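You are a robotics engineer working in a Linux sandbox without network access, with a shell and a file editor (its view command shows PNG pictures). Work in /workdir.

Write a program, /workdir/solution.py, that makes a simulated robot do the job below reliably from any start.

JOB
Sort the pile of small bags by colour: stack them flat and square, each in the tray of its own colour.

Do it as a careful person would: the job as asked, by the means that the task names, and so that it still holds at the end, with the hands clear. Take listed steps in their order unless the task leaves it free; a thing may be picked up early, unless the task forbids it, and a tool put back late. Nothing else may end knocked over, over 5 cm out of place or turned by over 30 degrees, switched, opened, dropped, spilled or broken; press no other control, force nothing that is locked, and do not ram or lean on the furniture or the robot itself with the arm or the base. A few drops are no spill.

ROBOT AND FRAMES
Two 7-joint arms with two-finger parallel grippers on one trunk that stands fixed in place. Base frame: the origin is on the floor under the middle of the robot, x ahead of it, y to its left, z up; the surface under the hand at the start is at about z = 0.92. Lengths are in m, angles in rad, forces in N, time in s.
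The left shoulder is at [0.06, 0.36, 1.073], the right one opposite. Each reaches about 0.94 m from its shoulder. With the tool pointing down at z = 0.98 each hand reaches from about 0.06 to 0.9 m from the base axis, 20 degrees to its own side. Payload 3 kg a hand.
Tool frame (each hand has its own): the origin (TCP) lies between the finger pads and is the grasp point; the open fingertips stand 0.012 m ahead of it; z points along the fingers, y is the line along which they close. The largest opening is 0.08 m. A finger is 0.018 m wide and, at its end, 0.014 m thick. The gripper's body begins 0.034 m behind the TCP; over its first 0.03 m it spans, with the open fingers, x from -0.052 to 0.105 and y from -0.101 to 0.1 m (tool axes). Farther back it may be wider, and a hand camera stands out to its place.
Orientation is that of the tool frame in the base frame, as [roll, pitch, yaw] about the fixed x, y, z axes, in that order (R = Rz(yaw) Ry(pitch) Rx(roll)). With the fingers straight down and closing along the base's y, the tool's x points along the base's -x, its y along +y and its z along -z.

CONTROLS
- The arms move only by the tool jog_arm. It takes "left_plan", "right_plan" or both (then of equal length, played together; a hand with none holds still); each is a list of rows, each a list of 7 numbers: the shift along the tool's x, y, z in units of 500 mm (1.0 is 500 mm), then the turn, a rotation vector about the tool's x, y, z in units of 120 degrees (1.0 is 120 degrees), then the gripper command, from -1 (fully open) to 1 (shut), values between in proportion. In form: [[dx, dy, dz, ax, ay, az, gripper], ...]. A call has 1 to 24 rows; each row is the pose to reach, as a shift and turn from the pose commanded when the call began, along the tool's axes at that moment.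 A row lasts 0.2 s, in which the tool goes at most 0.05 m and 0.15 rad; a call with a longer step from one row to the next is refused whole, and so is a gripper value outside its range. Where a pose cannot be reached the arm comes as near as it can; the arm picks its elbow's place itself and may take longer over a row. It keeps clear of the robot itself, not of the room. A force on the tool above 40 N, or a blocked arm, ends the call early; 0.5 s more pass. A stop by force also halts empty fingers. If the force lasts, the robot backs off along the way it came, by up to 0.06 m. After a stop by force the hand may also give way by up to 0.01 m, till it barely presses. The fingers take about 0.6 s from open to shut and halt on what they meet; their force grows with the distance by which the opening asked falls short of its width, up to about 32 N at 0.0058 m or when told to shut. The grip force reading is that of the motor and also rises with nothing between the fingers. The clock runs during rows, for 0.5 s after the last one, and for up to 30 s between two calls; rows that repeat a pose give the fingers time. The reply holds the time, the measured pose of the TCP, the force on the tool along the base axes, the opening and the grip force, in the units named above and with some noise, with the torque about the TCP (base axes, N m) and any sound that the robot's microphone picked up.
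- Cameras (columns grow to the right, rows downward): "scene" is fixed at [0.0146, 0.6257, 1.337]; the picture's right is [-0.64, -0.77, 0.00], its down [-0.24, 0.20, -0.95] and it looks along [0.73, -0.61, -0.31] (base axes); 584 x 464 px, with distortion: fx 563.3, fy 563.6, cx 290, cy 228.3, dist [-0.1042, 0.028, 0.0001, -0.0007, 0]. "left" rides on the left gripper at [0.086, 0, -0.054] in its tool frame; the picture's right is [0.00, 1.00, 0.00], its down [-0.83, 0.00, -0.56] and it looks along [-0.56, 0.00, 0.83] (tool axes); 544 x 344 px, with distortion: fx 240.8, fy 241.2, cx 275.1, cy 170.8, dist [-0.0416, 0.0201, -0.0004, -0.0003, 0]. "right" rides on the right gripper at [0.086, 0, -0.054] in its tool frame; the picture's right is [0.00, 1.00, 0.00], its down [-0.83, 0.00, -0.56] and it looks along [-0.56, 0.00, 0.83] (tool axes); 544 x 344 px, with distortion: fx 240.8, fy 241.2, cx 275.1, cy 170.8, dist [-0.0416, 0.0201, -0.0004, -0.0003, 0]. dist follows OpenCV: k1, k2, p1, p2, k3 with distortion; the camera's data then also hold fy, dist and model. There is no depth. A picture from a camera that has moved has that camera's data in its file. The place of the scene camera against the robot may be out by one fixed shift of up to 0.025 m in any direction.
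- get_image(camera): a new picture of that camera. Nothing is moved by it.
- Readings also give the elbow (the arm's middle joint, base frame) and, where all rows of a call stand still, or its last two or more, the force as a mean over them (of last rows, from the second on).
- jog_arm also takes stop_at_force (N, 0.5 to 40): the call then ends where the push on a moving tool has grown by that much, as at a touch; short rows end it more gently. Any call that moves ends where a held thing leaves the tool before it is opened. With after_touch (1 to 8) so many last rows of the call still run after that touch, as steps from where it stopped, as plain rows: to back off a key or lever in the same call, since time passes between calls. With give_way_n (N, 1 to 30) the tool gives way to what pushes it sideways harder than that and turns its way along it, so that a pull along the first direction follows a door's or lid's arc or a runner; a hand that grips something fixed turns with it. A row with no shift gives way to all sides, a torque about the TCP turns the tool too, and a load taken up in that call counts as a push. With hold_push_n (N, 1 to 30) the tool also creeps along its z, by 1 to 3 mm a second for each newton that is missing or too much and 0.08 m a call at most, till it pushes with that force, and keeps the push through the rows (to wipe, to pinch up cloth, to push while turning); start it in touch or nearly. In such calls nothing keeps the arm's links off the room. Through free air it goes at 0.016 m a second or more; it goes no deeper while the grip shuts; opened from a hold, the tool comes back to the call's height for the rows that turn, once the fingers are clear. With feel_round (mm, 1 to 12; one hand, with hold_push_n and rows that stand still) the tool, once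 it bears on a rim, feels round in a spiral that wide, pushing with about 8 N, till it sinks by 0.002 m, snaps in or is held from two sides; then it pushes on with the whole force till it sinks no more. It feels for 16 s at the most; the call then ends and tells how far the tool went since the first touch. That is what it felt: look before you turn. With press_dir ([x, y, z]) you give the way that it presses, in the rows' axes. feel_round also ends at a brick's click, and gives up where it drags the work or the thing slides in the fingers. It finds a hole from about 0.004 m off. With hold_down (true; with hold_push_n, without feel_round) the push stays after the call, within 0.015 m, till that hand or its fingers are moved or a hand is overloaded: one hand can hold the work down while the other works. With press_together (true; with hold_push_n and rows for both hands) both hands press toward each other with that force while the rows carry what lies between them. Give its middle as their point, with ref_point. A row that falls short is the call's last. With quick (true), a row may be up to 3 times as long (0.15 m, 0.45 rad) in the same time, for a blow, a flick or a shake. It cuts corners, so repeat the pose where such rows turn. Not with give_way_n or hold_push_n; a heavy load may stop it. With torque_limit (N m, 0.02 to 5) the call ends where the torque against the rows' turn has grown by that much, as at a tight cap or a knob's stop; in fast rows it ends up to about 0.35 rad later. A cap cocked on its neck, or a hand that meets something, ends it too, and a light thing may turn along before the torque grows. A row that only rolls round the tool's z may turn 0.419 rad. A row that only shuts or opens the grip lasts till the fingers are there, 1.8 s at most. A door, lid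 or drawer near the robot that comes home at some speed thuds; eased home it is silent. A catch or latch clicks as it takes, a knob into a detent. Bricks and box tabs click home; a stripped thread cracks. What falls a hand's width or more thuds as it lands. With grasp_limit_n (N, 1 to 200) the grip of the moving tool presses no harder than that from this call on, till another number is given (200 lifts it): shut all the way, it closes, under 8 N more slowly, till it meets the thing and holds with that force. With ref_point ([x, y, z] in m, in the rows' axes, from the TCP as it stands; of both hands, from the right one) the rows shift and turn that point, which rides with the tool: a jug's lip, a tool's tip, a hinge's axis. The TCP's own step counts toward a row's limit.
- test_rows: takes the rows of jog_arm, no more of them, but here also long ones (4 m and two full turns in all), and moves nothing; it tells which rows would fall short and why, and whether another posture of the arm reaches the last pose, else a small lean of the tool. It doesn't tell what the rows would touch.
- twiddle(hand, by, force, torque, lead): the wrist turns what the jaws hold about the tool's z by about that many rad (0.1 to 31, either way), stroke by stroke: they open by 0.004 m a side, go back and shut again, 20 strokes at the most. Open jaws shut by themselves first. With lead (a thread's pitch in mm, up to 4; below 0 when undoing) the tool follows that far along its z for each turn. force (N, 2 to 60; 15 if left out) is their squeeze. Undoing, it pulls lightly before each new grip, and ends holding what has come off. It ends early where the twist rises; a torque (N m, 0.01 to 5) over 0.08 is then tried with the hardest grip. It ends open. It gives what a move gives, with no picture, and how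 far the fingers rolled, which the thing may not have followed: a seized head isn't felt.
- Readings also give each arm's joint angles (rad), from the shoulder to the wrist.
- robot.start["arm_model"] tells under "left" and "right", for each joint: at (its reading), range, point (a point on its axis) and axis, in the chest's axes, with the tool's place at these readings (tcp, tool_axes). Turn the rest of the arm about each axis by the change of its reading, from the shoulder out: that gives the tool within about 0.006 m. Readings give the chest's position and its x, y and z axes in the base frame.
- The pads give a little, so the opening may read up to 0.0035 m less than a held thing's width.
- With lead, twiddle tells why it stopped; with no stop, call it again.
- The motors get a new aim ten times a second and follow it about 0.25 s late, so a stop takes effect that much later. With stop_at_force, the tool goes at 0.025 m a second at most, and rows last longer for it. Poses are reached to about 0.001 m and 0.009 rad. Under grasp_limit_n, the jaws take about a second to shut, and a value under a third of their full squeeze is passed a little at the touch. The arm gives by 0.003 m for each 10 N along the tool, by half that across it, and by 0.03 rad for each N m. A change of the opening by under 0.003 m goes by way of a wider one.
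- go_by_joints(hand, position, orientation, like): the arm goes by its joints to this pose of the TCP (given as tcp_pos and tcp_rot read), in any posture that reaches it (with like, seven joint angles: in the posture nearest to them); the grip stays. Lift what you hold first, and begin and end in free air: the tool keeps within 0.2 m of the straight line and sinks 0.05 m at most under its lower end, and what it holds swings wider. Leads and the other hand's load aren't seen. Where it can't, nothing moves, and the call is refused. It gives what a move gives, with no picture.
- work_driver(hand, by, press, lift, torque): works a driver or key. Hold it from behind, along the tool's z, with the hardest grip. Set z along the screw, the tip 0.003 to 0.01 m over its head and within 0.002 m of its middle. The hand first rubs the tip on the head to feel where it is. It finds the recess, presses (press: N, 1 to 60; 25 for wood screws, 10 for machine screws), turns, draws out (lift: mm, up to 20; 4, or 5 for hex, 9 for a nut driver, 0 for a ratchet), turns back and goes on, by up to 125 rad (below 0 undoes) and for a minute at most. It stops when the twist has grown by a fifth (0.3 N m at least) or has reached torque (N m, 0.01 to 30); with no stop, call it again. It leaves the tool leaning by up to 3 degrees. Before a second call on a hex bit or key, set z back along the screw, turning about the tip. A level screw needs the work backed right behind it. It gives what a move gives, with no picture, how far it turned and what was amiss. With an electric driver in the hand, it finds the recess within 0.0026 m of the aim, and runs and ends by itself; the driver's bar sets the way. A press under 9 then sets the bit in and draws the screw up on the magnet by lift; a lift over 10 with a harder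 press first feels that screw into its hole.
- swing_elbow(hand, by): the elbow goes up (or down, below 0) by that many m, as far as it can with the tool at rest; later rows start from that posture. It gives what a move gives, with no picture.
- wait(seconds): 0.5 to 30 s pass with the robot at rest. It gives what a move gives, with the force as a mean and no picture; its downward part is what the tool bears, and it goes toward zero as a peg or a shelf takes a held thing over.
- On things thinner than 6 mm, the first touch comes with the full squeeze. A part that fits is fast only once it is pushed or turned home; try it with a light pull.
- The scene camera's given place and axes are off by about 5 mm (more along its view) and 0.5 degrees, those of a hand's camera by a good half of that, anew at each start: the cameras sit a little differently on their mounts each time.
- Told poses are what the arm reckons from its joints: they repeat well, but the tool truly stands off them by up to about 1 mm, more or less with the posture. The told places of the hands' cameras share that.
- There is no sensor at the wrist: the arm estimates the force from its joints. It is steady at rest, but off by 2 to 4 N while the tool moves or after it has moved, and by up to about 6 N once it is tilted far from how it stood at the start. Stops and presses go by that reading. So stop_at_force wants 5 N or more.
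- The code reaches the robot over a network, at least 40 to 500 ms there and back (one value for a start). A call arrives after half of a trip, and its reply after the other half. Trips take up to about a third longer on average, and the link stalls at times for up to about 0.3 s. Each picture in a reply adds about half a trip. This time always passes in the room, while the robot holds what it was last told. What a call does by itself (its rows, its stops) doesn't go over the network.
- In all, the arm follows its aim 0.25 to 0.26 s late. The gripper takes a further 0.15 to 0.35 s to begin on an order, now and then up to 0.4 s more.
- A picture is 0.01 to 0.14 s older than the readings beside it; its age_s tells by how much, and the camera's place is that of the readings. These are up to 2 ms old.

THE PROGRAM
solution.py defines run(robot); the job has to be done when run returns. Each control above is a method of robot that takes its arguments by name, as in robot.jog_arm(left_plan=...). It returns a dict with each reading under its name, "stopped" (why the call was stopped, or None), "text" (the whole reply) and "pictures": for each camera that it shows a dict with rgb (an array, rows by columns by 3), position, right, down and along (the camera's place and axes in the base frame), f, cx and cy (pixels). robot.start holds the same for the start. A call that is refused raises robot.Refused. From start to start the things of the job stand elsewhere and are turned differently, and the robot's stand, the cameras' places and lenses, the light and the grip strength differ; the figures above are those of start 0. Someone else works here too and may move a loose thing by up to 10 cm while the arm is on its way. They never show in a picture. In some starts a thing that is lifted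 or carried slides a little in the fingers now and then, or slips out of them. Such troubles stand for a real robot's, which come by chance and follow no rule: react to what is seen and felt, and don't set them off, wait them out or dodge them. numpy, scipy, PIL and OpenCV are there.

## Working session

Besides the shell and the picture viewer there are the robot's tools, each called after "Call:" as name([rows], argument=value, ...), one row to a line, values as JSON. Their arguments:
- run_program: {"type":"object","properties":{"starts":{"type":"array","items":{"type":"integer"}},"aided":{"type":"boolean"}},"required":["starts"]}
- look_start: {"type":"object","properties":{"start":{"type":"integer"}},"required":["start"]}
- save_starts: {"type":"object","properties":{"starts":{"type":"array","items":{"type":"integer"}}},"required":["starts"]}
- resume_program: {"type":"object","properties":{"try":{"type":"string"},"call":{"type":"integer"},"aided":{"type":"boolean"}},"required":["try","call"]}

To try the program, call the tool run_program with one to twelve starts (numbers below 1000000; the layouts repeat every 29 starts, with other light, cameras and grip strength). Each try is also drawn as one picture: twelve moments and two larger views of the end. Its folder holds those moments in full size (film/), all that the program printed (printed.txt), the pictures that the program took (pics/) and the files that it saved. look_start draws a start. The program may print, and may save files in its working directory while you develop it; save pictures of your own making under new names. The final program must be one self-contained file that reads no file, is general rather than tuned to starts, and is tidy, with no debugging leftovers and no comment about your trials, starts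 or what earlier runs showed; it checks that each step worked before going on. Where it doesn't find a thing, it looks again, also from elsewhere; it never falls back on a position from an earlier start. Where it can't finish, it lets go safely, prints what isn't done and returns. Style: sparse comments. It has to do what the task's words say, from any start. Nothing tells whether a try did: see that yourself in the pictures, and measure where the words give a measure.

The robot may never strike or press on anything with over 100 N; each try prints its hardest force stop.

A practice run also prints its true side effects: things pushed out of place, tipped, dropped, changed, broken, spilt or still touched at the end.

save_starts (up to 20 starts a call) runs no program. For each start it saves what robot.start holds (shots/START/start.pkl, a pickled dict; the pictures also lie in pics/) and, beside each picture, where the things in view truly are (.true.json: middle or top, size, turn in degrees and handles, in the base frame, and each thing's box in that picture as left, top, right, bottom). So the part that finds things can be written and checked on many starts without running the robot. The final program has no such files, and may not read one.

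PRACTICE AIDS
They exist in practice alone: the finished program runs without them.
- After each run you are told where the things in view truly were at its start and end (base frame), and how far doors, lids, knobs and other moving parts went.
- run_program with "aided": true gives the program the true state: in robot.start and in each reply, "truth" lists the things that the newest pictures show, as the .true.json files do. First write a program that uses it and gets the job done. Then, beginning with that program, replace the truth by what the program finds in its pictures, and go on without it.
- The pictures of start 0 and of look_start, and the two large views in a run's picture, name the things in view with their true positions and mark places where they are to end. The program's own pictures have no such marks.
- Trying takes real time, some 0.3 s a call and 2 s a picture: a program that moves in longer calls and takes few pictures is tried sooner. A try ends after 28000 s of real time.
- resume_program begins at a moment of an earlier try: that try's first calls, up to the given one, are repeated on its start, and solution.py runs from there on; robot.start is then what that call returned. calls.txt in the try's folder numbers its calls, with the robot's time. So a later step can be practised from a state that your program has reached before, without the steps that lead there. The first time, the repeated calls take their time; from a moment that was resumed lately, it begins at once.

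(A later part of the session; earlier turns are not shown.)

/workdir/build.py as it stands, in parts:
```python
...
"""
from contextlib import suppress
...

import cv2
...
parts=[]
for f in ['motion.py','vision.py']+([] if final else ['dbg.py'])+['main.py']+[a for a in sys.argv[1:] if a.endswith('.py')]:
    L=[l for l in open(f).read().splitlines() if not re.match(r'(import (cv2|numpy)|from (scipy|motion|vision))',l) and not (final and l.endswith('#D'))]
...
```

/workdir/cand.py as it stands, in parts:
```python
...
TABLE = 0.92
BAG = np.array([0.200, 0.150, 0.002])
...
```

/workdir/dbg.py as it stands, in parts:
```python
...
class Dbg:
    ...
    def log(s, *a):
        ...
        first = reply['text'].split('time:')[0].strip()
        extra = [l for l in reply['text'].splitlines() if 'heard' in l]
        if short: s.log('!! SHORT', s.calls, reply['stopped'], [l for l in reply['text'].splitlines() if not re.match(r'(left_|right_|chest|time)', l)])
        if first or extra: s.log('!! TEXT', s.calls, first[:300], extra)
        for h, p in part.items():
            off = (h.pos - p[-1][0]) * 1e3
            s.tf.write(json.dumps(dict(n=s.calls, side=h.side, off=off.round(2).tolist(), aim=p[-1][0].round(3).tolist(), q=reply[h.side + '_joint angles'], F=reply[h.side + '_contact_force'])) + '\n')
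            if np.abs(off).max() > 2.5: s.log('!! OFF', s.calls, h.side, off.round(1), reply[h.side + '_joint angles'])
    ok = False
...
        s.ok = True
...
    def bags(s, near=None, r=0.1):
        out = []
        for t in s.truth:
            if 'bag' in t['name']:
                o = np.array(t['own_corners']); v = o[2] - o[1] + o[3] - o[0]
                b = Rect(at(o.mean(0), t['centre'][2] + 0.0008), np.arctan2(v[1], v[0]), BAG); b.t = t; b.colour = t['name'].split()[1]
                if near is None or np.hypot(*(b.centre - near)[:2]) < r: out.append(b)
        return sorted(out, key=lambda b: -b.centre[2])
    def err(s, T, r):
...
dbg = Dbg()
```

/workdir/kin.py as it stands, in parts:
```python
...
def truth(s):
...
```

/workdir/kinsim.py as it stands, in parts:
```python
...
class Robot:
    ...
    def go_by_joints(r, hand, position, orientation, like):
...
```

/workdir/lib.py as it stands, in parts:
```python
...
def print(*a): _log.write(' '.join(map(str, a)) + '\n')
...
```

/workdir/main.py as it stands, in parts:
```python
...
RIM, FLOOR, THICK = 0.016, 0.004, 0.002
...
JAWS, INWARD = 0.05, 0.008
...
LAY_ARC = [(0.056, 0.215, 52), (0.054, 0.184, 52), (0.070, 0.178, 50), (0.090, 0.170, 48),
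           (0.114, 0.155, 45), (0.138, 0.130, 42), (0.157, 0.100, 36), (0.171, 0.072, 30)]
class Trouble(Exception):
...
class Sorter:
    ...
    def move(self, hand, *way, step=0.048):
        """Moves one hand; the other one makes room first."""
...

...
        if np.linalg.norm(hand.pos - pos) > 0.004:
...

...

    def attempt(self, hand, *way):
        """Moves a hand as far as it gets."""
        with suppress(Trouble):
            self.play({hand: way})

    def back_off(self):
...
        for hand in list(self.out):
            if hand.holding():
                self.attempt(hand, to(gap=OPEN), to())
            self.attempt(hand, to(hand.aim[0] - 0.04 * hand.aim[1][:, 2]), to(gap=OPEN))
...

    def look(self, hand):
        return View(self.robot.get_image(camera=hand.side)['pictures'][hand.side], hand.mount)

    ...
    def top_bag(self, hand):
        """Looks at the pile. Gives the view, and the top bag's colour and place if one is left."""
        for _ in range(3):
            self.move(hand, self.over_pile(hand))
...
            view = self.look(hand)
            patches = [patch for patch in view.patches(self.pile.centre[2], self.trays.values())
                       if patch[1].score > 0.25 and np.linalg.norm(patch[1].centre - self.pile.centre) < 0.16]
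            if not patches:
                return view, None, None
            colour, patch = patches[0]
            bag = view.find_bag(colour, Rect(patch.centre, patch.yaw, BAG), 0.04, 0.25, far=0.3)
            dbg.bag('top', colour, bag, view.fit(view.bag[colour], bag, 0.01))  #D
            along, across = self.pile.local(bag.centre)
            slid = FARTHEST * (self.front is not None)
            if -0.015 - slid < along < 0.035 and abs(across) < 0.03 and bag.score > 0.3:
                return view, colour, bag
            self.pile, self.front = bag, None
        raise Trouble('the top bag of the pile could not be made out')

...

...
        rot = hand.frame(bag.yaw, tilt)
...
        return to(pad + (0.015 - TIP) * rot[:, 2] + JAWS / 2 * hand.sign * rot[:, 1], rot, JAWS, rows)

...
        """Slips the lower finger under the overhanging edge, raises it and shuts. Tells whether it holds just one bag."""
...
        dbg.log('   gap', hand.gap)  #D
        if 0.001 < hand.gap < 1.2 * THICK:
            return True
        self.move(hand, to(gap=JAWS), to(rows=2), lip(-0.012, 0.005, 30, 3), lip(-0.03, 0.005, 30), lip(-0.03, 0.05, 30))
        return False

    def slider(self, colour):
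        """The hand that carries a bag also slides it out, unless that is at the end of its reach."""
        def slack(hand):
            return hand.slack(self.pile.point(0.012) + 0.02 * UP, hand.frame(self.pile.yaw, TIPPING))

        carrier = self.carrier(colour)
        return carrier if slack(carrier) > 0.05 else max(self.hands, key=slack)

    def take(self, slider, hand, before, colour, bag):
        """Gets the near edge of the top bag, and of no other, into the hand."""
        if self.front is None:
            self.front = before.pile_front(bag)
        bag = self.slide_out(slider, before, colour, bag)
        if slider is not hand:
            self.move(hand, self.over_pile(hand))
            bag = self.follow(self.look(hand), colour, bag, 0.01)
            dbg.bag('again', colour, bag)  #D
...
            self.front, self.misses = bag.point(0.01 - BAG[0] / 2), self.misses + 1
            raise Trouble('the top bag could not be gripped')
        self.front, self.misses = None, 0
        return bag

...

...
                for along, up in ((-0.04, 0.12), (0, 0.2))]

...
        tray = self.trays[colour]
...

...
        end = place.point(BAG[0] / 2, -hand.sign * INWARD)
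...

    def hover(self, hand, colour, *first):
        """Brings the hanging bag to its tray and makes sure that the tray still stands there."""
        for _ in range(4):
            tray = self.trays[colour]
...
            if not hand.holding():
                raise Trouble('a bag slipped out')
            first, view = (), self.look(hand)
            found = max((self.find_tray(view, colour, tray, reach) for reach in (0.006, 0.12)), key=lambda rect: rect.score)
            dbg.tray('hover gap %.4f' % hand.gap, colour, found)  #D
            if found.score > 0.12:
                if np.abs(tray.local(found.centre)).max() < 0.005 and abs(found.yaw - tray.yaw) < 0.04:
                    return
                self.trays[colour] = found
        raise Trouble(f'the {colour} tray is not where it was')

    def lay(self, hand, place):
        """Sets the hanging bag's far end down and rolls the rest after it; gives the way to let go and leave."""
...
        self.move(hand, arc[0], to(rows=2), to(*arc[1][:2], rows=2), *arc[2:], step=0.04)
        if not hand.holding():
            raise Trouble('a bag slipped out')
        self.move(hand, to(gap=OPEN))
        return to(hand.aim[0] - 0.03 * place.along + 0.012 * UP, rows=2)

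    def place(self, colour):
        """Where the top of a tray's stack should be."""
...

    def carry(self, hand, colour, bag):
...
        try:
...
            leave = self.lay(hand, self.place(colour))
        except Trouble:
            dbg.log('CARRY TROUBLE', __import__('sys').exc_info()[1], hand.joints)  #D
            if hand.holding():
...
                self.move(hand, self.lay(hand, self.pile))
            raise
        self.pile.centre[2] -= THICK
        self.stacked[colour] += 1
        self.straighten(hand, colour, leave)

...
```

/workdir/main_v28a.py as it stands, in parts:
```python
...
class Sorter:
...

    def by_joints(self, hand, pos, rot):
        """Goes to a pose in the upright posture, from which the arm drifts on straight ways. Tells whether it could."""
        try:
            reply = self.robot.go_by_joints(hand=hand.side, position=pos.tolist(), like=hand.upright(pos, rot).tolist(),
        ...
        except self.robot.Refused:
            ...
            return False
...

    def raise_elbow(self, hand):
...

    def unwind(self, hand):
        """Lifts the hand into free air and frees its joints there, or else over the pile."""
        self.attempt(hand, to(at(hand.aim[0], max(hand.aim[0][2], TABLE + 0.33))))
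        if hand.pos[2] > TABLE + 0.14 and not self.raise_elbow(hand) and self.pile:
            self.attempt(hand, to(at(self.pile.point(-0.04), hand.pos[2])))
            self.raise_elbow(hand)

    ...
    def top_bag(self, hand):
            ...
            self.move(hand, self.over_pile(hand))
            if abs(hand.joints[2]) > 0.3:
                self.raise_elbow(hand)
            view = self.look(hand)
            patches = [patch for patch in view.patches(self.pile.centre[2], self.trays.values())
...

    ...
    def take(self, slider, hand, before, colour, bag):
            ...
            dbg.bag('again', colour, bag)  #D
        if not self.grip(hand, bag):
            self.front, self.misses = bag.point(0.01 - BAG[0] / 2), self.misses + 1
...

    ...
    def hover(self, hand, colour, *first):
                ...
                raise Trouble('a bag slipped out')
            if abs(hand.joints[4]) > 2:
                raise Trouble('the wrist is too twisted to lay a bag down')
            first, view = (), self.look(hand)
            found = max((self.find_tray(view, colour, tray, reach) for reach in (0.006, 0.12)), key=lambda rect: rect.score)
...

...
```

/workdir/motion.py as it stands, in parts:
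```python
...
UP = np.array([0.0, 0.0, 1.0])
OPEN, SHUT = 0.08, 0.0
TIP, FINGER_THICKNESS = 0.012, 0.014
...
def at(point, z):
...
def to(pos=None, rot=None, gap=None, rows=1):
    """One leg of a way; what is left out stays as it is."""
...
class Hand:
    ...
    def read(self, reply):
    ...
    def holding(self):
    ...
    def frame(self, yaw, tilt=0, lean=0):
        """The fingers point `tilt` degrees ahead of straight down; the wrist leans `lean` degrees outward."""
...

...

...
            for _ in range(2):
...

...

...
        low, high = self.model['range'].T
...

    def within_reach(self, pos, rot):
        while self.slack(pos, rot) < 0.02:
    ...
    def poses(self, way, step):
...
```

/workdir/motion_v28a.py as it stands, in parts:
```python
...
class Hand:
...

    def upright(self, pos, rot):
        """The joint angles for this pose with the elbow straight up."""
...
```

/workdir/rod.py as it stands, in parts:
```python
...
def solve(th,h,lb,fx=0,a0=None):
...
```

Call:
resume_program(try="028_start250", call=118, aided=true)

```text
start 250: the program ran to its end; ended at 568 s after 97 calls; force stops 0; side effects: none; picture: runs/033_start250/film.png
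truly, at the start (base frame, m): small blue bag middle [0.548, 0.22, 0.951], its own corners [[0.468, 0.326, 0.95], [0.421, 0.183, 0.95], [0.611, 0.12, 0.95], [0.658, 0.263, 0.95]], 100% lying open; small blue bag middle [0.55, 0.23, 0.957], its own corners [[0.472, 0.336, 0.957], [0.422, 0.195, 0.956], [0.611, 0.129, 0.956], [0.66, 0.271, 0.956]], 100% lying open; small blue bag middle [0.545, 0.218, 0.959], its own corners [[0.474, 0.33, 0.959], [0.415, 0.191, 0.958], [0.6, 0.114, 0.958], [0.658, 0.252, 0.958]], 100% lying open; small blue bag middle [0.548, 0.218, 0.967], its own corners [[0.475, 0.329, 0.967], [0.419, 0.19, 0.966], [0.604, 0.115, 0.966], [0.66, 0.254, 0.966]], 100% lying open; small red bag middle [0.55, 0.233, 0.953], its own corners [[0.463, 0.334, 0.952], [0.425, 0.189, 0.952], [0.618, 0.137, 0.952], [0.657, 0.282, 0.952]], 100% lying open; small red bag middle [0.552, 0.228, 0.961], its own corners [[0.474, 0.335, 0.961], [0.424, 0.193, 0.96], [0.613, 0.128, 0.96], [0.663, 0.269, 0.96]], 100% lying open; small red bag middle [0.552, 0.231, 0.965], its own corners [[0.474, 0.338, 0.964], [0.424, 0.196, 0.965], [0.613, 0.13, 0.964], [0.663, 0.271, 0.964]], 100% lying open; small red bag middle [0.546, 0.219, 0.971], its own corners [[0.475, 0.331, 0.971], [0.415, 0.193, 0.971], [0.599, 0.114, 0.97], [0.659, 0.251, 0.97]], 100% lying open; small green bag middle [0.546, 0.222, 0.955], its own corners [[0.459, 0.322, 0.954], [0.421, 0.177, 0.954], [0.614, 0.126, 0.954], [0.652, 0.271, 0.954]], 100% lying open; small green bag middle [0.548, 0.218, 0.963], its own corners [[0.46, 0.318, 0.963], [0.423, 0.173, 0.962], [0.617, 0.123, 0.962], [0.654, 0.268, 0.962]], 100% lying open; small green bag middle [0.554, 0.227, 0.969], its own corners [[0.482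, 0.339, 0.969], [0.424, 0.201, 0.969], [0.608, 0.123, 0.968], [0.666, 0.261, 0.968]], 100% lying open; blue tray middle [0.827, 0.126, 0.928], turned -90.0 degrees; red tray middle [0.828, -0.074, 0.928], turned -91.0 degrees; green tray middle [0.827, 0.313, 0.928], turned -90.0 degrees; flask cup middle [0.7, -0.23, 1.152], turned -70.0 degrees; vacuum flask middle [0.7, -0.23, 1.046], turned -70.0 degrees
truly, at the end (base frame, m): small blue bag middle [0.836, 0.127, 0.931], its own corners [[0.727, 0.203, 0.931], [0.726, 0.053, 0.931], [0.926, 0.051, 0.931], [0.927, 0.201, 0.931]], 100% lying open; small blue bag middle [0.834, 0.125, 0.929], its own corners [[0.726, 0.202, 0.929], [0.724, 0.052, 0.929], [0.924, 0.049, 0.929], [0.926, 0.199, 0.929]], 100% lying open; small blue bag middle [0.835, 0.126, 0.927], its own corners [[0.725, 0.201, 0.927], [0.725, 0.051, 0.927], [0.925, 0.051, 0.927], [0.925, 0.201, 0.927]], 100% lying open; small blue bag middle [0.834, 0.128, 0.925], its own corners [[0.725, 0.204, 0.925], [0.725, 0.054, 0.925], [0.925, 0.053, 0.925], [0.925, 0.203, 0.925]], 100% lying open; small red bag middle [0.839, -0.076, 0.931], its own corners [[0.732, 0.002, 0.931], [0.728, -0.148, 0.931], [0.928, -0.154, 0.931], [0.932, -0.004, 0.931]], 100% lying open; small red bag middle [0.836, -0.074, 0.929], its own corners [[0.726, 0.001, 0.929], [0.726, -0.149, 0.929], [0.926, -0.149, 0.929], [0.926, 0.001, 0.929]], 100% lying open; small red bag middle [0.838, -0.074, 0.927], its own corners [[0.729, 0.002, 0.927], [0.729, -0.148, 0.927], [0.929, -0.149, 0.927], [0.929, 0.001, 0.927]], 100% lying open; small red bag middle [0.838, -0.074, 0.925], its own corners [[0.73, 0.003, 0.925], [0.727, -0.147, 0.925], [0.927, -0.15, 0.925], [0.93, -0.001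, 0.925]], 100% lying open; small green bag middle [0.834, 0.314, 0.929], its own corners [[0.724, 0.389, 0.929], [0.724, 0.239, 0.929], [0.924, 0.239, 0.929], [0.924, 0.389, 0.929]], 100% lying open; small green bag middle [0.835, 0.312, 0.927], its own corners [[0.724, 0.385, 0.927], [0.727, 0.235, 0.927], [0.927, 0.239, 0.927], [0.924, 0.389, 0.927]], 100% lying open; small green bag middle [0.835, 0.312, 0.925], its own corners [[0.726, 0.388, 0.925], [0.725, 0.238, 0.925], [0.925, 0.236, 0.925], [0.926, 0.386, 0.925]], 100% lying open; blue tray middle [0.827, 0.126, 0.928], turned -90.0 degrees; red tray middle [0.828, -0.074, 0.928], turned -91.0 degrees; green tray middle [0.827, 0.313, 0.928], turned -90.0 degrees; red memory card middle [0.564, 0.505, 0.944], turned -90.0 degrees; orange battery middle [0.614, 0.505, 0.952], turned -90.0 degrees
truly, parts that move: stationery drawer slides from 0 (shut) to 250 (open) mm: 0 at the start, 0 to 0 on the way, 0 at the end
```

```bash
cd /workdir && d=$(ls -d runs/*_start250 | tail -1); echo $d; grep "!!\|TROUBLE\|stack\|==\|FINAL" $d/log.txt | cut -c1-200; python3 - $d <<'EOF'
import json, sys, numpy as np
np.set_printoptions(precision=2, suppress=True, linewidth=160)
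for l in open(sys.argv[1]+'/truth.jsonl'):
    r=json.loads(l)
    if r.get('side')=='left' and r['n']<28: print(r['n'], r['aim'], np.array(r['q']), r['off'])
EOF
head -8 $d/calls.txt | tr '\n' ';'; sed -n 118,126p $d/calls.txt | tr '\n' ';'
```

```text
runs/033_start250
!! REFUSED go_by_joints [-0.422, -0.389, 0.401, 2.327, -2.182, -0.501, 0.524]
!! SHORT 3 None ['left hand out of reach, approached as far as the arm can: row 5 (row 5: joint 5, 6 at its end (1 is at the shoulder); short by 0.043 m and 0.07 rad)', "left joints allow a turn about
!! OFF 3 left [-38.   20.   -1.5] [-1.888, -0.442, 2.046, 1.492, -2.855, -0.571, 1.712]
CARRY TROUBLE an arm was stopped on its way [-1.888, -0.442, 2.046, 1.492, -2.855, -0.571, 1.712]
!! SHORT 4 None ['left hand out of reach, approached as far as the arm can: row 1 (row 1: joint 5, 6 at its end (1 is at the shoulder); short by 0.037 m and 0.0 rad)', "left joints allow a turn about 
!! OFF 4 left [  0.   -0.1 -76.8] [-1.888, -0.443, 2.044, 1.487, -2.852, -0.578, 1.709]
!! REFUSED go_by_joints [-1.888, -0.443, 2.044, 1.487, -2.852, -0.578, 1.709]
!! REFUSED go_by_joints [-0.579, -0.527, 0.623, 2.257, -2.545, -0.478, 1.204]
!! SHORT 6 None ['left hand out of reach, approached as far as the arm can: row 4 (row 4: joint 5, 6 at its end (1 is at the shoulder); short by 0.009 m and 0.0 rad)', "left joints allow a turn about 
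!! OFF 6 left [-49.3  27.9   1.9] [-1.773, -0.452, 1.923, 1.541, -2.873, -0.569, 1.78]
CARRY TROUBLE an arm was stopped on its way [-1.773, -0.452, 1.923, 1.541, -2.873, -0.569, 1.78]
!! SHORT 7 None ['left hand out of reach, approached as far as the arm can: row 1 (row 1: joint 5, 6 at its end (1 is at the shoulder); short by 0.034 m and 0.0 rad)', "left joints allow a turn about 
!! OFF 7 left [ -1.5   0.1 -72.3] [-1.765, -0.45, 1.915, 1.538, -2.873, -0.576, 1.78]
!! REFUSED go_by_joints [-1.765, -0.45, 1.915, 1.538, -2.873, -0.576, 1.78]
!! REFUSED go_by_joints [-0.632, -0.55, 0.682, 2.232, -2.592, -0.492, 1.318]
!! SHORT 9 None ['left hand out of reach, approached as far as the arm can: row 4 (row 4: joint 5, 6 at its end (1 is at the shoulder); short by 0.013 m and 0.0 rad)', "left joints allow a turn about 
!! OFF 9 left [-52.6  30.3   2.7] [-1.747, -0.45, 1.892, 1.555, -2.862, -0.572, 1.773]
CARRY TROUBLE an arm was stopped on its way [-1.747, -0.45, 1.892, 1.555, -2.862, -0.572, 1.773]
!! SHORT 10 None ['left hand out of reach, approached as far as the arm can: row 1 (row 1: joint 5, 6 at its end (1 is at the shoulder); short by 0.036 m and 0.0 rad)', "left joints allow a turn about
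!! OFF 10 left [ -0.4   0.3 -73.8] [-1.747, -0.452, 1.892, 1.552, -2.861, -0.576, 1.772]
!! REFUSED go_by_joints [-1.747, -0.452, 1.892, 1.552, -2.861, -0.576, 1.772]
!! REFUSED go_by_joints [-0.642, -0.552, 0.695, 2.232, -2.59, -0.49, 1.33]
TROUBLE an arm was stopped on its way
!! SHORT 15 None ['left hand out of reach, approached as far as the arm can: row 1 (row 1: joint 5, 6 at its end (1 is at the shoulder); short by 0.008 m and 0.0 rad)', "left joints allow a turn about
!! OFF 15 left [ 4.6 -0.9 -8.3] [0.084, -0.328, 0.042, 2.402, -2.852, -0.572, 1.084]
!! SHORT 16 None ['left hand out of reach, approached as far as the arm can: row 1 (row 1: joint 5, 6 at its end (1 is at the shoulder); short by 0.044 m and 0.0 rad)', "left joints allow a turn about
!! OFF 16 left [   0.4   -0.3 -180.8] [0.082, -0.333, 0.042, 2.403, -2.85, -0.571, 1.082]
== blue left slider left t 359.7
   29 stack [2, -5, -2, 3] TRUE b [-2.0 -0.0 -8.2] 0.0 top 0.927 | b [-2.0 2.5 -10.2] -0.3 top 0.925
== blue left slider left t 402.2
   42 stack [3, -5, -2, 3] TRUE b [-2.0 -0.3 -6.2] -1.0 top 0.929 | b [-2.0 -0.0 -8.2] 0.0 top 0.927 | b [-2.0 2.5 -10.2] -0.3 top 0.925
== green left slider left t 436.4
   54 stack [1, -8, -5, 1] TRUE g [-3.0 1.0 -6.2] 0.0 top 0.929 | g [-1.5 -1.0 -8.2] 1.1 top 0.927 | g [-1.5 -1.0 -10.2] -0.6 top 0.925
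== red right slider left t 475.1
   70 stack [2, 1, 3, -1] TRUE r [2.0 -2.0 -4.2] -0.7 top 0.931 | r [-2.0 -0.0 -6.2] 1.0 top 0.929 | r [0.5 0.3 -10.2] -0.0 top 0.925
== blue left slider left t 520.8
   84 stack [3, -4, -2, 3] TRUE b [-0.5 1.0 -4.2] -0.6 top 0.931 | b [-2.0 -0.5 -6.2] -0.9 top 0.929 | b [-2.0 -0.0 -8.2] 0.0 top 0.927 | b [-2.0 2.5 -10.2] -0.3 top 0.925
FINAL red r [2.0 -2.0 -4.2] -0.7 top 0.931 open 1.00 | r [-2.0 -0.0 -6.2] 1.0 top 0.929 open 1.00 | r [1.0 0.5 -8.2] 0.7 top 0.927 open 1.00 | r [0.5 0.3 -10.2] -0.0 top 0.925 open 1.00
FINAL green g [-3.0 1.0 -6.2] 0.0 top 0.929 open 1.00 | g [-1.5 -1.0 -8.2] 1.1 top 0.927 open 1.00 | g [-1.5 -1.0 -10.2] -0.6 top 0.925 open 1.00
FINAL blue b [-0.5 1.0 -4.2] -0.6 top 0.931 open 1.00 | b [-2.0 -0.5 -6.2] -0.9 top 0.929 open 1.00 | b [-2.0 -0.0 -8.2] 0.0 top 0.927 open 1.00 | b [-2.0 2.5 -10.2] -0.3 top 0.925 open 1.00
2 [0.509, 0.223, 1.157] [-0.42 -0.39  0.4   2.33 -2.18 -0.5   0.52] [-0.59, 0.35, -0.41]
3 [0.707, 0.118, 1.173] [-1.89 -0.44  2.05  1.49 -2.85 -0.57  1.71] [-37.99, 19.99, -1.55]
4 [0.669, 0.138, 1.25] [-1.89 -0.44  2.04  1.49 -2.85 -0.58  1.71] [0.0, -0.1, -76.8]
5 [0.5, 0.237, 1.173] [-0.58 -0.53  0.62  2.26 -2.54 -0.48  1.2 ] [-0.9, 0.14, -0.9]
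6 [0.707, 0.118, 1.173] [-1.77 -0.45  1.92  1.54 -2.87 -0.57  1.78] [-49.29, 27.89, 1.85]
7 [0.658, 0.146, 1.25] [-1.76 -0.45  1.92  1.54 -2.87 -0.58  1.78] [-1.5, 0.1, -72.3]
8 [0.5, 0.237, 1.178] [-0.63 -0.55  0.68  2.23 -2.59 -0.49  1.32] [-0.4, 1.44, -0.7]
9 [0.707, 0.118, 1.173] [-1.75 -0.45  1.89  1.55 -2.86 -0.57  1.77] [-52.59, 30.29, 2.65]
10 [0.654, 0.148, 1.25] [-1.75 -0.45  1.89  1.55 -2.86 -0.58  1.77] [-0.4, 0.3, -73.8]
11 [0.5, 0.237, 1.176] [-0.64 -0.55  0.69  2.23 -2.59 -0.49  1.33] [0.2, 0.24, -1.0]
12 [0.469, 0.242, 1.029] [-0.43 -0.18  0.52  2.35 -2.62 -0.49  0.85] [1.12, 1.05, 0.19]
13 [0.469, 0.242, 1.029] [-0.43 -0.18  0.51  2.35 -2.61 -0.5   0.85] [1.02, 0.85, 0.39]
14 [0.441, 0.254, 1.041] [-0.39 -0.29  0.41  2.44 -2.54 -0.54  0.74] [0.65, 1.02, -0.81]
15 [0.423, 0.262, 1.076] [ 0.08 -0.33  0.04  2.4  -2.85 -0.57  1.08] [4.6, -0.93, -8.25]
16 [0.428, 0.261, 1.25] [ 0.08 -0.33  0.04  2.4  -2.85 -0.57  1.08] [0.4, -0.3, -180.8]
17 [0.428, 0.261, 1.069] [ 0.28 -0.77 -0.03  2.96  0.13  0.43 -1.83] [-0.8, -0.5, 0.3]
18 [0.51, 0.26, 1.097] [ 0.21 -0.28  0.01  2.31  0.    1.11 -1.77] [0.46, 0.3, -0.61]
20 [0.534, 0.225, 0.971] [ 0.23 -0.02  0.04  2.38  0.    0.79 -1.71] [-0.18, 0.34, 0.43]
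21 [0.51, 0.26, 1.097] [ 0.2  -0.28  0.01  2.31  0.01  1.11 -1.77] [-0.54, 0.1, -0.61]
23 [0.447, 0.259, 0.994] [ 1.04 -0.64 -1.17  2.81 -2.04  0.12 -0.27] [0.6, -0.12, 0.4]
24 [0.707, 0.118, 1.173] [ 1.12  0.12 -0.8   1.99 -0.67  0.29 -0.64] [0.11, 0.89, 0.55]
26 [0.756, 0.118, 0.998] [ 0.67  0.48 -0.35  1.81 -0.08  0.38 -1.12] [-0.59, 0.02, 0.7]
27 [0.756, 0.118, 0.998] [ 0.66  0.48 -0.34  1.8  -0.08  0.39 -1.12] [0.31, -0.08, 0.0]
1 2.1 s jog_arm;2 2.4 s get_image;3 3.0 s get_image;4 6.9 s jog_arm;5 7.2 s get_image;6 11.4 s jog_arm;7 11.7 s get_image;8 14.0 s jog_arm;118 324.2 s jog_arm;119 326.3 s jog_arm;120 329.1 s jog_arm;121 330.1 s jog_arm;122 332.5 s jog_arm;123 334.7 s jog_arm;124 335.8 s jog_arm;125 337.9 s jog_arm;126 339.9 s jog_arm;
```

```bash
cd /workdir && python3 - <<'EOF'
def sub(f, pairs):
    s = open(f).read()
    for a, b in pairs:
        assert s.count(a) == 1, (f, a, s.count(a))
        s = s.replace(a, b)
    open(f, 'w').write(s)
def block(f, start, end, new):
    s = open(f).read(); a = s.index(start); b = s.index(end, a)
    open(f, 'w').write(s[:a] + new + s[b:])

block('motion.py', '    def upright', '    def within_reach', '''    def kinematics(self, angles):
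        """The tool's place and axes at these joint angles, and their Jacobian."""
        shift, turn, points, axes = self.chest, np.eye(3), [], []
        steps = Rotation.from_rotvec(self.model['axis'] * (angles - self.model['at'])[:, None]).as_matrix()
        for point, axis, step in zip(self.model['point'], self.model['axis'], steps):
            points.append(shift + turn @ point)
            axes.append(turn @ axis)
            turn = turn @ step
            shift = points[-1] - turn @ point
        pos = shift + turn @ self.model['tcp']
        return pos, turn @ self.model['tool_axes'].T, np.hstack([np.cross(axes, pos - points), axes]).T

    def track(self, angles, poses):
        """The joint angles along these poses, as the arm finds them: by the least change."""
        path = [np.array(angles)]
        for pos, rot, _ in poses:
            for _ in range(2):
                p, r, jacobian = self.kinematics(angles)
                error = np.r_[pos - p, Rotation.from_matrix(rot @ r.T).as_rotvec()]
                change = jacobian.T @ np.linalg.solve(jacobian @ jacobian.T + 1e-4 * np.eye(6), error)
                angles = angles + change / max(1, np.abs(change).max() / 0.3)
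            path.append(angles)
        return np.array(path)

    def posture(self, swing=0.0):
        """Joint angles for the present pose, with the elbow swung aside from upright by about that angle."""
        reach = self.aim[0] - self.shoulder
        bearing = -self.sign * np.arctan2(reach[1], reach[0])
        return self.track(np.array([bearing + swing, 0, -swing, 1.9, 0, 1.3, -0.8]), [self.aim] * 6)[-1]

    def strain(self, angles, way):
        """Grows where a way from this posture brings joints near their ends, or whirls them round."""
        path = self.track(angles, self.poses(way, 0.025))
        low, high = self.model['range'].T
        return np.exp(-np.minimum(path - low, high - path).min(0) / 0.15).sum() + np.abs(np.diff(path, axis=0)).max()

''')
block('main.py', '    def by_joints', '    def attempt', '''    def take_posture(self, hand, angles):
        """Rearranges the joints of an empty hand's arm; straight ways let them drift."""
        pos, rot, gap = hand.aim
        with suppress(self.robot.Refused):
            dbg.log('   posture', np.round(hand.joints, 2), np.round(angles, 2))  #D
            hand.read(self.robot.go_by_joints(hand=hand.side, position=pos.tolist(), like=angles.tolist(),
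                                              orientation=Rotation.from_matrix(rot).as_euler('xyz').tolist()))
            dbg.calls_ok(hand, angles)  #D
        dbg.refused(hand)  #D
        if np.linalg.norm(hand.pos - pos) > 0.004:
            hand.aim = (hand.pos, hand.rot, gap)

    def line_up(self, hand, way):
        """Takes the posture from which a way is easiest, unless the present one does about as well."""
        best = min(map(hand.posture, np.linspace(-1.5, 1.5, 11)), key=lambda angles: hand.strain(angles, way))
        dbg.log('   strain %.2f %.2f' % (hand.strain(hand.joints, way), hand.strain(best, way)))  #D
        if hand.strain(hand.joints, way) > hand.strain(best, way) + 0.1:
            self.take_posture(hand, best)

''')
block('main.py', '    def unwind', '    def look', '''    def back_off(self):
        """Lets go, lifts the fingers clear and frees the joints."""
        for hand in list(self.out):
            if hand.holding():
                self.attempt(hand, to(gap=OPEN), to())
            self.attempt(hand, to(hand.aim[0] - 0.04 * hand.aim[1][:, 2]), to(gap=OPEN))
            self.attempt(hand, to(at(hand.aim[0], max(hand.aim[0][2], TABLE + 0.25))))
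            if hand.pos[2] > TABLE + 0.12:
                self.take_posture(hand, hand.posture())

''')
block('main.py', '    def grip', '    def slider', '''    def lip(self, hand, bag, ahead, up, tilt, rows=1):
        """The leg that brings the lower finger's pad so far ahead of and above the bag's near edge."""
        rot = hand.frame(bag.yaw, tilt)
        pad = bag.point(ahead - BAG[0] / 2, -hand.sign * INWARD) + (up - THICK / 2) * UP
        return to(pad + (0.015 - TIP) * rot[:, 2] + JAWS / 2 * hand.sign * rot[:, 1], rot, JAWS, rows)

    def grip(self, hand, colour, bag):
        """Slips the lower finger under the overhanging edge, raises it and shuts. Tells whether it holds just one bag."""
        lip, deeper = partial(self.lip, hand, bag), 0.003 * min(self.misses, 2)
        way = [lip(-0.025, 0.03, 30), lip(-0.012, -deeper, 30, 2), lip(0.003, -deeper, 30, 2), lip(0.008, 0.022, 45, 3)]
        self.line_up(hand, [*way, *self.lift(hand, bag), self.over_tray(hand, colour), *self.arc(hand, self.place(colour))])
        self.move(hand, *way, to(), to(gap=SHUT), to())
        dbg.log('   gap', hand.gap)  #D
        if 0.001 < hand.gap < 1.2 * THICK:
            return True
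        self.move(hand, to(gap=JAWS), to(rows=2), lip(-0.012, 0.005, 30, 3), lip(-0.03, 0.005, 30), lip(-0.03, 0.05, 30))
        return False

''')
block('main.py', '    def hover', '            if not hand.holding():', '''    def lift(self, hand, bag):
        return [to(bag.point(along, -hand.sign * INWARD) + up * UP, hand.frame(bag.yaw, 50))
                for along, up in ((-0.04, 0.12), (0, 0.2))]

    def over_tray(self, hand, colour):
        tray = self.trays[colour]
        return to(tray.point(-0.12, -hand.sign * INWARD) + 0.24 * UP, hand.frame(tray.yaw, 50))

    def arc(self, hand, place):
        end = place.point(BAG[0] / 2, -hand.sign * INWARD)
        return [to(end - back * place.along + up * UP, hand.frame(place.yaw, tilt)) for back, up, tilt in LAY_ARC]

    def hover(self, hand, colour, *first):
        """Brings the hanging bag to its tray and makes sure that the tray still stands there."""
        for _ in range(4):
            tray = self.trays[colour]
            self.move(hand, *first, self.over_tray(hand, colour))
''')
block('main.py', '    def carry(', '        self.pile.centre[2] -= THICK', '''    def carry(self, hand, colour, bag):
        """Lays the gripped bag into its tray, or back on the pile if that fails."""
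        try:
            self.hover(hand, colour, *self.lift(hand, bag))
            leave = self.lay(hand, self.place(colour))
        except Trouble:
            dbg.log('CARRY TROUBLE', __import__('sys').exc_info()[1], hand.joints)  #D
            if hand.holding():
                self.attempt(hand, to(at(hand.pos, self.pile.centre[2] + 0.22)))
                self.attempt(hand, *self.lay(hand, self.pile))
            raise
''')
sub('main.py', [
('''            if abs(hand.joints[4]) > 2:
                raise Trouble('the wrist is too twisted to lay a bag down')
''', ''),
('''                self.attempt(hand, *self.lay(hand, self.pile))
''', '''                self.move(hand, self.lay(hand, self.pile))
'''),
('''        end = place.point(BAG[0] / 2, -hand.sign * INWARD)
        arc = [to(end - back * place.along + up * UP, hand.frame(place.yaw, tilt)) for back, up, tilt in LAY_ARC]
''', '''        arc = self.arc(hand, place)
'''),
('''            if abs(hand.joints[2]) > 0.3:
                self.raise_elbow(hand)
''', '''            if abs(hand.joints[2]) > 0.6:
                self.take_posture(hand, hand.posture())
'''),
('''            self.raise_elbow(hand)
            bag = self.follow''', '''            bag = self.follow'''),
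("if not self.grip(hand, bag):", "if not self.grip(hand, colour, bag):"),
])
sub('build.py', [('from contextlib import suppress\n', 'from contextlib import suppress\nfrom functools import partial\n')])
sub('dbg.py', [('    def bags(s,', '''    ok = False
    def calls_ok(s, hand, angles):
        s.ok = True
        if np.abs(np.subtract(hand.joints, angles)).max() > 0.1: s.log('!! POSTURE differs', np.round(hand.joints, 2))
    def refused(s, hand):
        if not s.ok: s.log('!! REFUSED go_by_joints')
        s.ok = False
    def bags(s,''')])
EOF
grep -n "raise_elbow\|unwind\|upright" main.py motion.py; python3 build.py final && cp solution.py cand.py && time (python3 kinsim.py cand $(seq 0 14) > s1.txt & python3 kinsim.py cand $(seq 15 28) > s2.txt; wait); cat s1.txt s2.txt | cut -c1-200
```

```text
motion.py:82:        """Joint angles for the present pose, with the elbow swung aside from upright by about that angle."""
  0 left 0 go  3 sink 134 dev 135 l m0.22(j4) q5 1.50 q6  0.12 dq 0.41 e 0.4 el 1.23 | r m0.82(j4) q5 1.24 q6  0.29 dq 0.34 e 0.2 el 1.27 [] 
  1 left 0 go  3 sink  7 dev  7 l m0.55(j4) q5 1.50 q6  0.29 dq 0.39 e 0.2 el 1.27 | r m0.55(j4) q5 1.30 q6  0.11 dq 0.33 e 0.4 el 1.25 [] 
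  2 left 0 go  5 sink  0 dev 71 l m0.13(j4) q5 2.08 q6  0.09 dq 0.40 e 0.3 el 1.28 | r m0.75(j6) q5 1.00 q6  0.17 dq 0.29 e 0.3 el 1.23 [] 
  3 left 0 go  7 sink  4 dev 49 l m0.00(j4) q5 1.85 q6  0.07 dq 0.32 e 0.3 el 1.27 | r m0.72(j6) q5 1.06 q6  0.14 dq 0.27 e 0.3 el 1.32 [] 
  4 left 0 go  3 sink  5 dev  7 l m0.40(j4) q5 1.19 q6  0.34 dq 0.35 e 0.3 el 1.26 | r m0.49(j4) q5 1.47 q6  0.13 dq 0.36 e 0.3 el 1.25 [] 
  5 left 0 go 10 sink  5 dev  5 l m0.57(j4) q5 1.03 q6  0.16 dq 0.35 e 0.3 el 1.23 | r m0.21(j6) q5 1.10 q6 -0.37 dq 0.28 e 0.3 el 1.28 [] 
  6 left 0 go 16 sink 69 dev 72 l m0.56(j4) q5 1.04 q6  0.25 dq 0.29 e 0.3 el 1.28 | r m0.28(j6) q5 1.98 q6 -0.29 dq 0.71 e 0.4 el 1.20 [] 
  7 left 0 go 12 sink  0 dev 50 l m0.00(j4) q5 1.91 q6  0.09 dq 0.45 e 0.3 el 1.27 | r m0.79(j4) q5 1.05 q6  0.35 dq 0.28 e 0.2 el 1.24 [] 
  8 left 0 go  6 sink  3 dev 48 l m0.14(j4) q5 1.73 q6 -0.03 dq 0.35 e 0.3 el 1.23 | r m0.75(j4) q5 1.19 q6  0.23 dq 0.27 e 0.2 el 1.28 [] 
  9 left 0 go  3 sink 98 dev 99 l m0.46(j4) q5 1.42 q6  0.19 dq 0.34 e 0.3 el 1.21 | r m0.47(j4) q5 1.66 q6  0.22 dq 0.39 e 0.3 el 1.28 [] 
 10 left 0 go  3 sink  4 dev  4 l m0.38(j4) q5 1.58 q6  0.16 dq 0.42 e 0.2 el 1.27 | r m0.63(j4) q5 1.22 q6  0.13 dq 0.28 e 0.4 el 1.25 [] 
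 11 left 0 go  6 sink  0 dev 52 l m0.16(j4) q5 1.79 q6  0.06 dq 0.38 e 0.3 el 1.27 | r m0.69(j4) q5 1.09 q6  0.20 dq 0.27 e 0.2 el 1.31 [] 
 12 left 0 go  4 sink 157 dev 159 l m0.25(j4) q5 1.49 q6  0.08 dq 0.53 e 0.3 el 1.26 | r m0.54(j4) q5 1.46 q6  0.16 dq 0.36 e 0.3 el 1.31 [] 
 13 left 0 go  7 sink  0 dev 35 l m0.05(j4) q5 1.99 q6  0.07 dq 0.34 e 0.4 el 1.25 | r m0.79(j4) q5 1.07 q6  0.33 dq 0.27 e 0.3 el 1.26 [] 
 14 left 0 go 11 sink  0 dev 59 l m0.04(j4) q5 2.08 q6  0.05 dq 0.79 e 0.3 el 1.27 | r m0.55(j4) q5 0.92 q6  0.36 dq 0.39 e 0.3 el 1.21 [] 
 15 left 0 go  5 sink  2 dev 62 l m0.28(j4) q5 1.33 q6  0.08 dq 0.31 e 0.3 el 1.28 | r m0.49(j4) q5 1.43 q6  0.16 dq 0.35 e 0.3 el 1.33 [] 
 16 left 0 go 11 sink  0 dev 57 l m0.01(j4) q5 2.02 q6  0.22 dq 0.49 e 0.2 el 1.26 | r m0.77(j4) q5 1.05 q6  0.43 dq 0.28 e 0.2 el 1.25 [] 
 17 left 0 go  4 sink  4 dev  4 l m0.29(j4) q5 1.41 q6 -0.11 dq 0.39 e 0.3 el 1.27 | r m0.71(j4) q5 1.28 q6  0.18 dq 0.29 e 0.3 el 1.23 [] 
 18 left 0 go 13 sink  0 dev 59 l m0.00(j4) q5 2.05 q6  0.22 dq 0.52 e 0.3 el 1.26 | r m0.79(j4) q5 0.94 q6  0.36 dq 0.28 e 0.3 el 1.26 [] 
 19 left 0 go  5 sink  0 dev 57 l m0.14(j4) q5 1.83 q6  0.15 dq 0.38 e 0.3 el 1.23 | r m0.77(j4) q5 1.19 q6  0.30 dq 0.27 e 0.2 el 1.28 [] 
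 20 left 0 go  6 sink 123 dev 124 l m0.22(j4) q5 1.44 q6 -0.01 dq 0.36 e 0.3 el 1.21 | r m0.67(j4) q5 1.29 q6  0.24 dq 0.30 e 0.2 el 1.28 [] 
 21 left 0 go  4 sink  2 dev 66 l m0.29(j4) q5 1.40 q6  0.08 dq 0.33 e 0.3 el 1.27 | r m0.56(j4) q5 1.42 q6  0.16 dq 0.34 e 0.2 el 1.32 [] 
 22 left 0 go  5 sink  0 dev 60 l m0.30(j4) q5 1.33 q6  0.08 dq 0.30 e 0.3 el 1.28 | r m0.39(j4) q5 1.27 q6  0.09 dq 0.29 e 0.3 el 1.31 [] 
 23 left 0 go 15 sink 57 dev 60 l m0.46(j4) q5 1.50 q6  0.11 dq 0.44 e 0.3 el 1.25 | r m0.64(j4) q5 1.76 q6  0.19 dq 0.29 e 0.4 el 1.23 [] 
 24 left 0 go  6 sink  0 dev 52 l m0.00(j4) q5 1.78 q6  0.06 dq 0.55 e 0.3 el 1.27 | r m0.73(j4) q5 1.16 q6  0.23 dq 0.27 e 0.2 el 1.32 [] 
 25 left 0 go  8 sink 28 dev 28 l m0.58(j4) q5 1.04 q6  0.17 dq 0.35 e 0.3 el 1.23 | r m0.21(j6) q5 1.94 q6 -0.37 dq 0.42 e 0.3 el 1.27 [] 
 26 left 0 go  6 sink  0 dev 51 l m0.58(j4) q5 1.15 q6  0.09 dq 0.27 e 0.3 el 1.28 | r m0.14(j4) q5 2.13 q6  0.09 dq 0.39 e 0.3 el 1.31 [] 
 27 left 0 go  9 sink  0 dev 60 l m0.04(j4) q5 2.07 q6  0.06 dq 0.67 e 0.3 el 1.27 | r m0.74(j6) q5 1.03 q6  0.16 dq 0.27 e 0.2 el 1.30 [] 
 28 left 0 go  5 sink 134 dev 136 l m0.21(j4) q5 1.48 q6  0.06 dq 0.34 e 0.3 el 1.26 | r m0.58(j4) q5 1.28 q6  0.17 dq 0.31 e 0.2 el 1.32 [] 
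real	1m2.566s
user	1m57.495s
sys	0m0.321s
```

```bash
cd /workdir && ls && wc -l motion.py vision.py main.py solution.py && cat motion.py
```

```text
a1.py
a10.py
a2.py
a3.py
a4.py
a5.py
a6.py
a7.py
a8.py
a9.py
build.py
c1.py
camside.py
cand.py
colstat.py
colstat2.py
dbg.py
det.py
e1.py
e10.py
e11.py
e12.py
e13.py
e14.py
e15.py
e2.py
e3.py
e4.py
e5.py
e6.py
e7.py
e8.py
e9.py
flip.py
h1.py
h2.py
j1.py
j2.py
kin.py
kinsim.py
lib.py
main.py
main_v15.py
main_v18.py
main_v21.py
main_v23.py
main_v24.py
main_v26.py
main_v27.py
main_v28a.py
mc.py
mimic.py
mont.py
motion.py
motion_v26.py
motion_v28a.py
pics
q1.py
reach.py
reach2.py
reach3.py
reach4.py
reach5.py
rec
rec.py
rod.py
runs
s1.txt
s2.txt
shots
shots.py
sol_v18_dev.py
sol_v21_dev.py
sol_v27_final.py
solution.py
start0
state.py
summ.py
sweep.py
sweep2.py
t1.py
t2.py
v
view.sh
vision.py
vision_v23.py
vision_v26.py
vision_v27.py
  114 motion.py
  200 vision.py
  458 main.py
  753 solution.py
 1525 total
import numpy as np
from scipy.spatial.transform import Rotation

UP = np.array([0.0, 0.0, 1.0])
OPEN, SHUT = 0.08, 0.0
TIP, FINGER_THICKNESS = 0.012, 0.014


def heading(yaw):
    return np.array([np.cos(yaw), np.sin(yaw), 0.0])


def at(point, z):
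    return np.array([point[0], point[1], z])


def to(pos=None, rot=None, gap=None, rows=1):
    """One leg of a way; what is left out stays as it is."""
    return pos, rot, gap, rows


class Hand:
    """One arm. It works with the fingers closing along a bag's length and the camera on its outer side."""

    def __init__(self, side, start):
        self.side = side
        self.sign = 1 if side == 'left' else -1
        self.read(start)
        self.aim = (self.pos, self.rot, OPEN)
        start.setdefault('arm_model', {side: {'point': [[0.06, 0.36 * sg, 0]]} for side, sg in (('left', 1), ('right', -1))})  #D
        self.model = {name: np.array(values) for name, values in start['arm_model'][side].items()}
        self.chest = np.array(start['chest position'])
        self.shoulder = self.chest + self.model['point'][0]
        self.mount = np.zeros(6)  # correction of the camera's place and axes

    def read(self, reply):
        self.pos = np.array(reply[self.side + '_tcp_pos'])
        self.rot = Rotation.from_euler('xyz', reply[self.side + '_tcp_rot']).as_matrix()
        self.gap = reply[self.side + '_finger_gap']
        self.joints = reply[self.side + '_joint angles']

    def holding(self):
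        return 0.001 < self.gap < 0.005

    def frame(self, yaw, tilt=0, lean=0):
        """The fingers point `tilt` degrees ahead of straight down; the wrist leans `lean` degrees outward."""
        z = heading(yaw) * np.sin(np.radians(tilt)) - UP * np.cos(np.radians(tilt))
        x = self.sign * heading(yaw + np.pi / 2)
        return np.c_[x, np.cross(z, x), z] @ Rotation.from_euler('y', -lean, degrees=True).as_matrix()

    def slack(self, pos, rot):
        """How far the arm is from full stretch at this pose."""
        arm = pos - 0.207 * rot[:, 2] - self.shoulder
        along = arm @ rot[:, 2]
        return 0.719 - np.hypot(along, np.linalg.norm(arm - along * rot[:, 2]) - 0.088)

    def kinematics(self, angles):
        """The tool's place and axes at these joint angles, and their Jacobian."""
        shift, turn, points, axes = self.chest, np.eye(3), [], []
        steps = Rotation.from_rotvec(self.model['axis'] * (angles - self.model['at'])[:, None]).as_matrix()
        for point, axis, step in zip(self.model['point'], self.model['axis'], steps):
            points.append(shift + turn @ point)
            axes.append(turn @ axis)
            turn = turn @ step
            shift = points[-1] - turn @ point
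        pos = shift + turn @ self.model['tcp']
        return pos, turn @ self.model['tool_axes'].T, np.hstack([np.cross(axes, pos - points), axes]).T

    def track(self, angles, poses):
        """The joint angles along these poses, as the arm finds them: by the least change."""
        path = [np.array(angles)]
        for pos, rot, _ in poses:
            for _ in range(2):
                p, r, jacobian = self.kinematics(angles)
                error = np.r_[pos - p, Rotation.from_matrix(rot @ r.T).as_rotvec()]
                change = jacobian.T @ np.linalg.solve(jacobian @ jacobian.T + 1e-4 * np.eye(6), error)
                angles = angles + change / max(1, np.abs(change).max() / 0.3)
            path.append(angles)

    def posture(self, swing=0.0):
        """Joint angles for the present pose, with the elbow swung aside from upright by about that angle."""
        reach = self.aim[0] - self.shoulder
        bearing = -self.sign * np.arctan2(reach[1], reach[0])
        return self.track(np.array([bearing + swing, 0, -swing, 1.9, 0, 1.3, -0.8]), [self.aim] * 6)[-1]

    def strain(self, angles, way):
        """Grows where a way from this posture brings joints near their ends, or whirls them round."""
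        path = self.track(angles, self.poses(way, 0.025))
        low, high = self.model['range'].T
        return np.exp(-np.minimum(path - low, high - path).min(0) / 0.15).sum() + np.abs(np.diff(path, axis=0)).max()

    def within_reach(self, pos, rot):
        while self.slack(pos, rot) < 0.02:
            pos = pos + 0.01 * at(self.shoulder - pos, 0)
        return to(pos, rot)

    def poses(self, way, step):
        out = []
        p0, r0, g0 = self.aim
        for p, r, g, least in way:
            p, r, g = (p0 if p is None else p), (r0 if r is None else r), (g0 if g is None else g)
            turn = Rotation.from_matrix(r0.T @ r).as_rotvec()
            n = int(np.ceil(max(np.linalg.norm(p - p0) / step, np.linalg.norm(turn) / 0.14, least)))
            for t in np.arange(1, n + 1) / n:
                out.append((p0 + t * (p - p0), r0 @ Rotation.from_rotvec(t * turn).as_matrix(), g))
            p0, r0, g0 = p, r, g
        return out

    def row(self, pose):
        p0, r0, _ = self.aim
        shift = r0.T @ (pose[0] - p0) / 0.5
        turn = Rotation.from_matrix(r0.T @ pose[1]).as_rotvec() / np.radians(120)
        return [float(v) for v in (*shift, *turn, 1 - 2 * pose[2] / OPEN)]
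```

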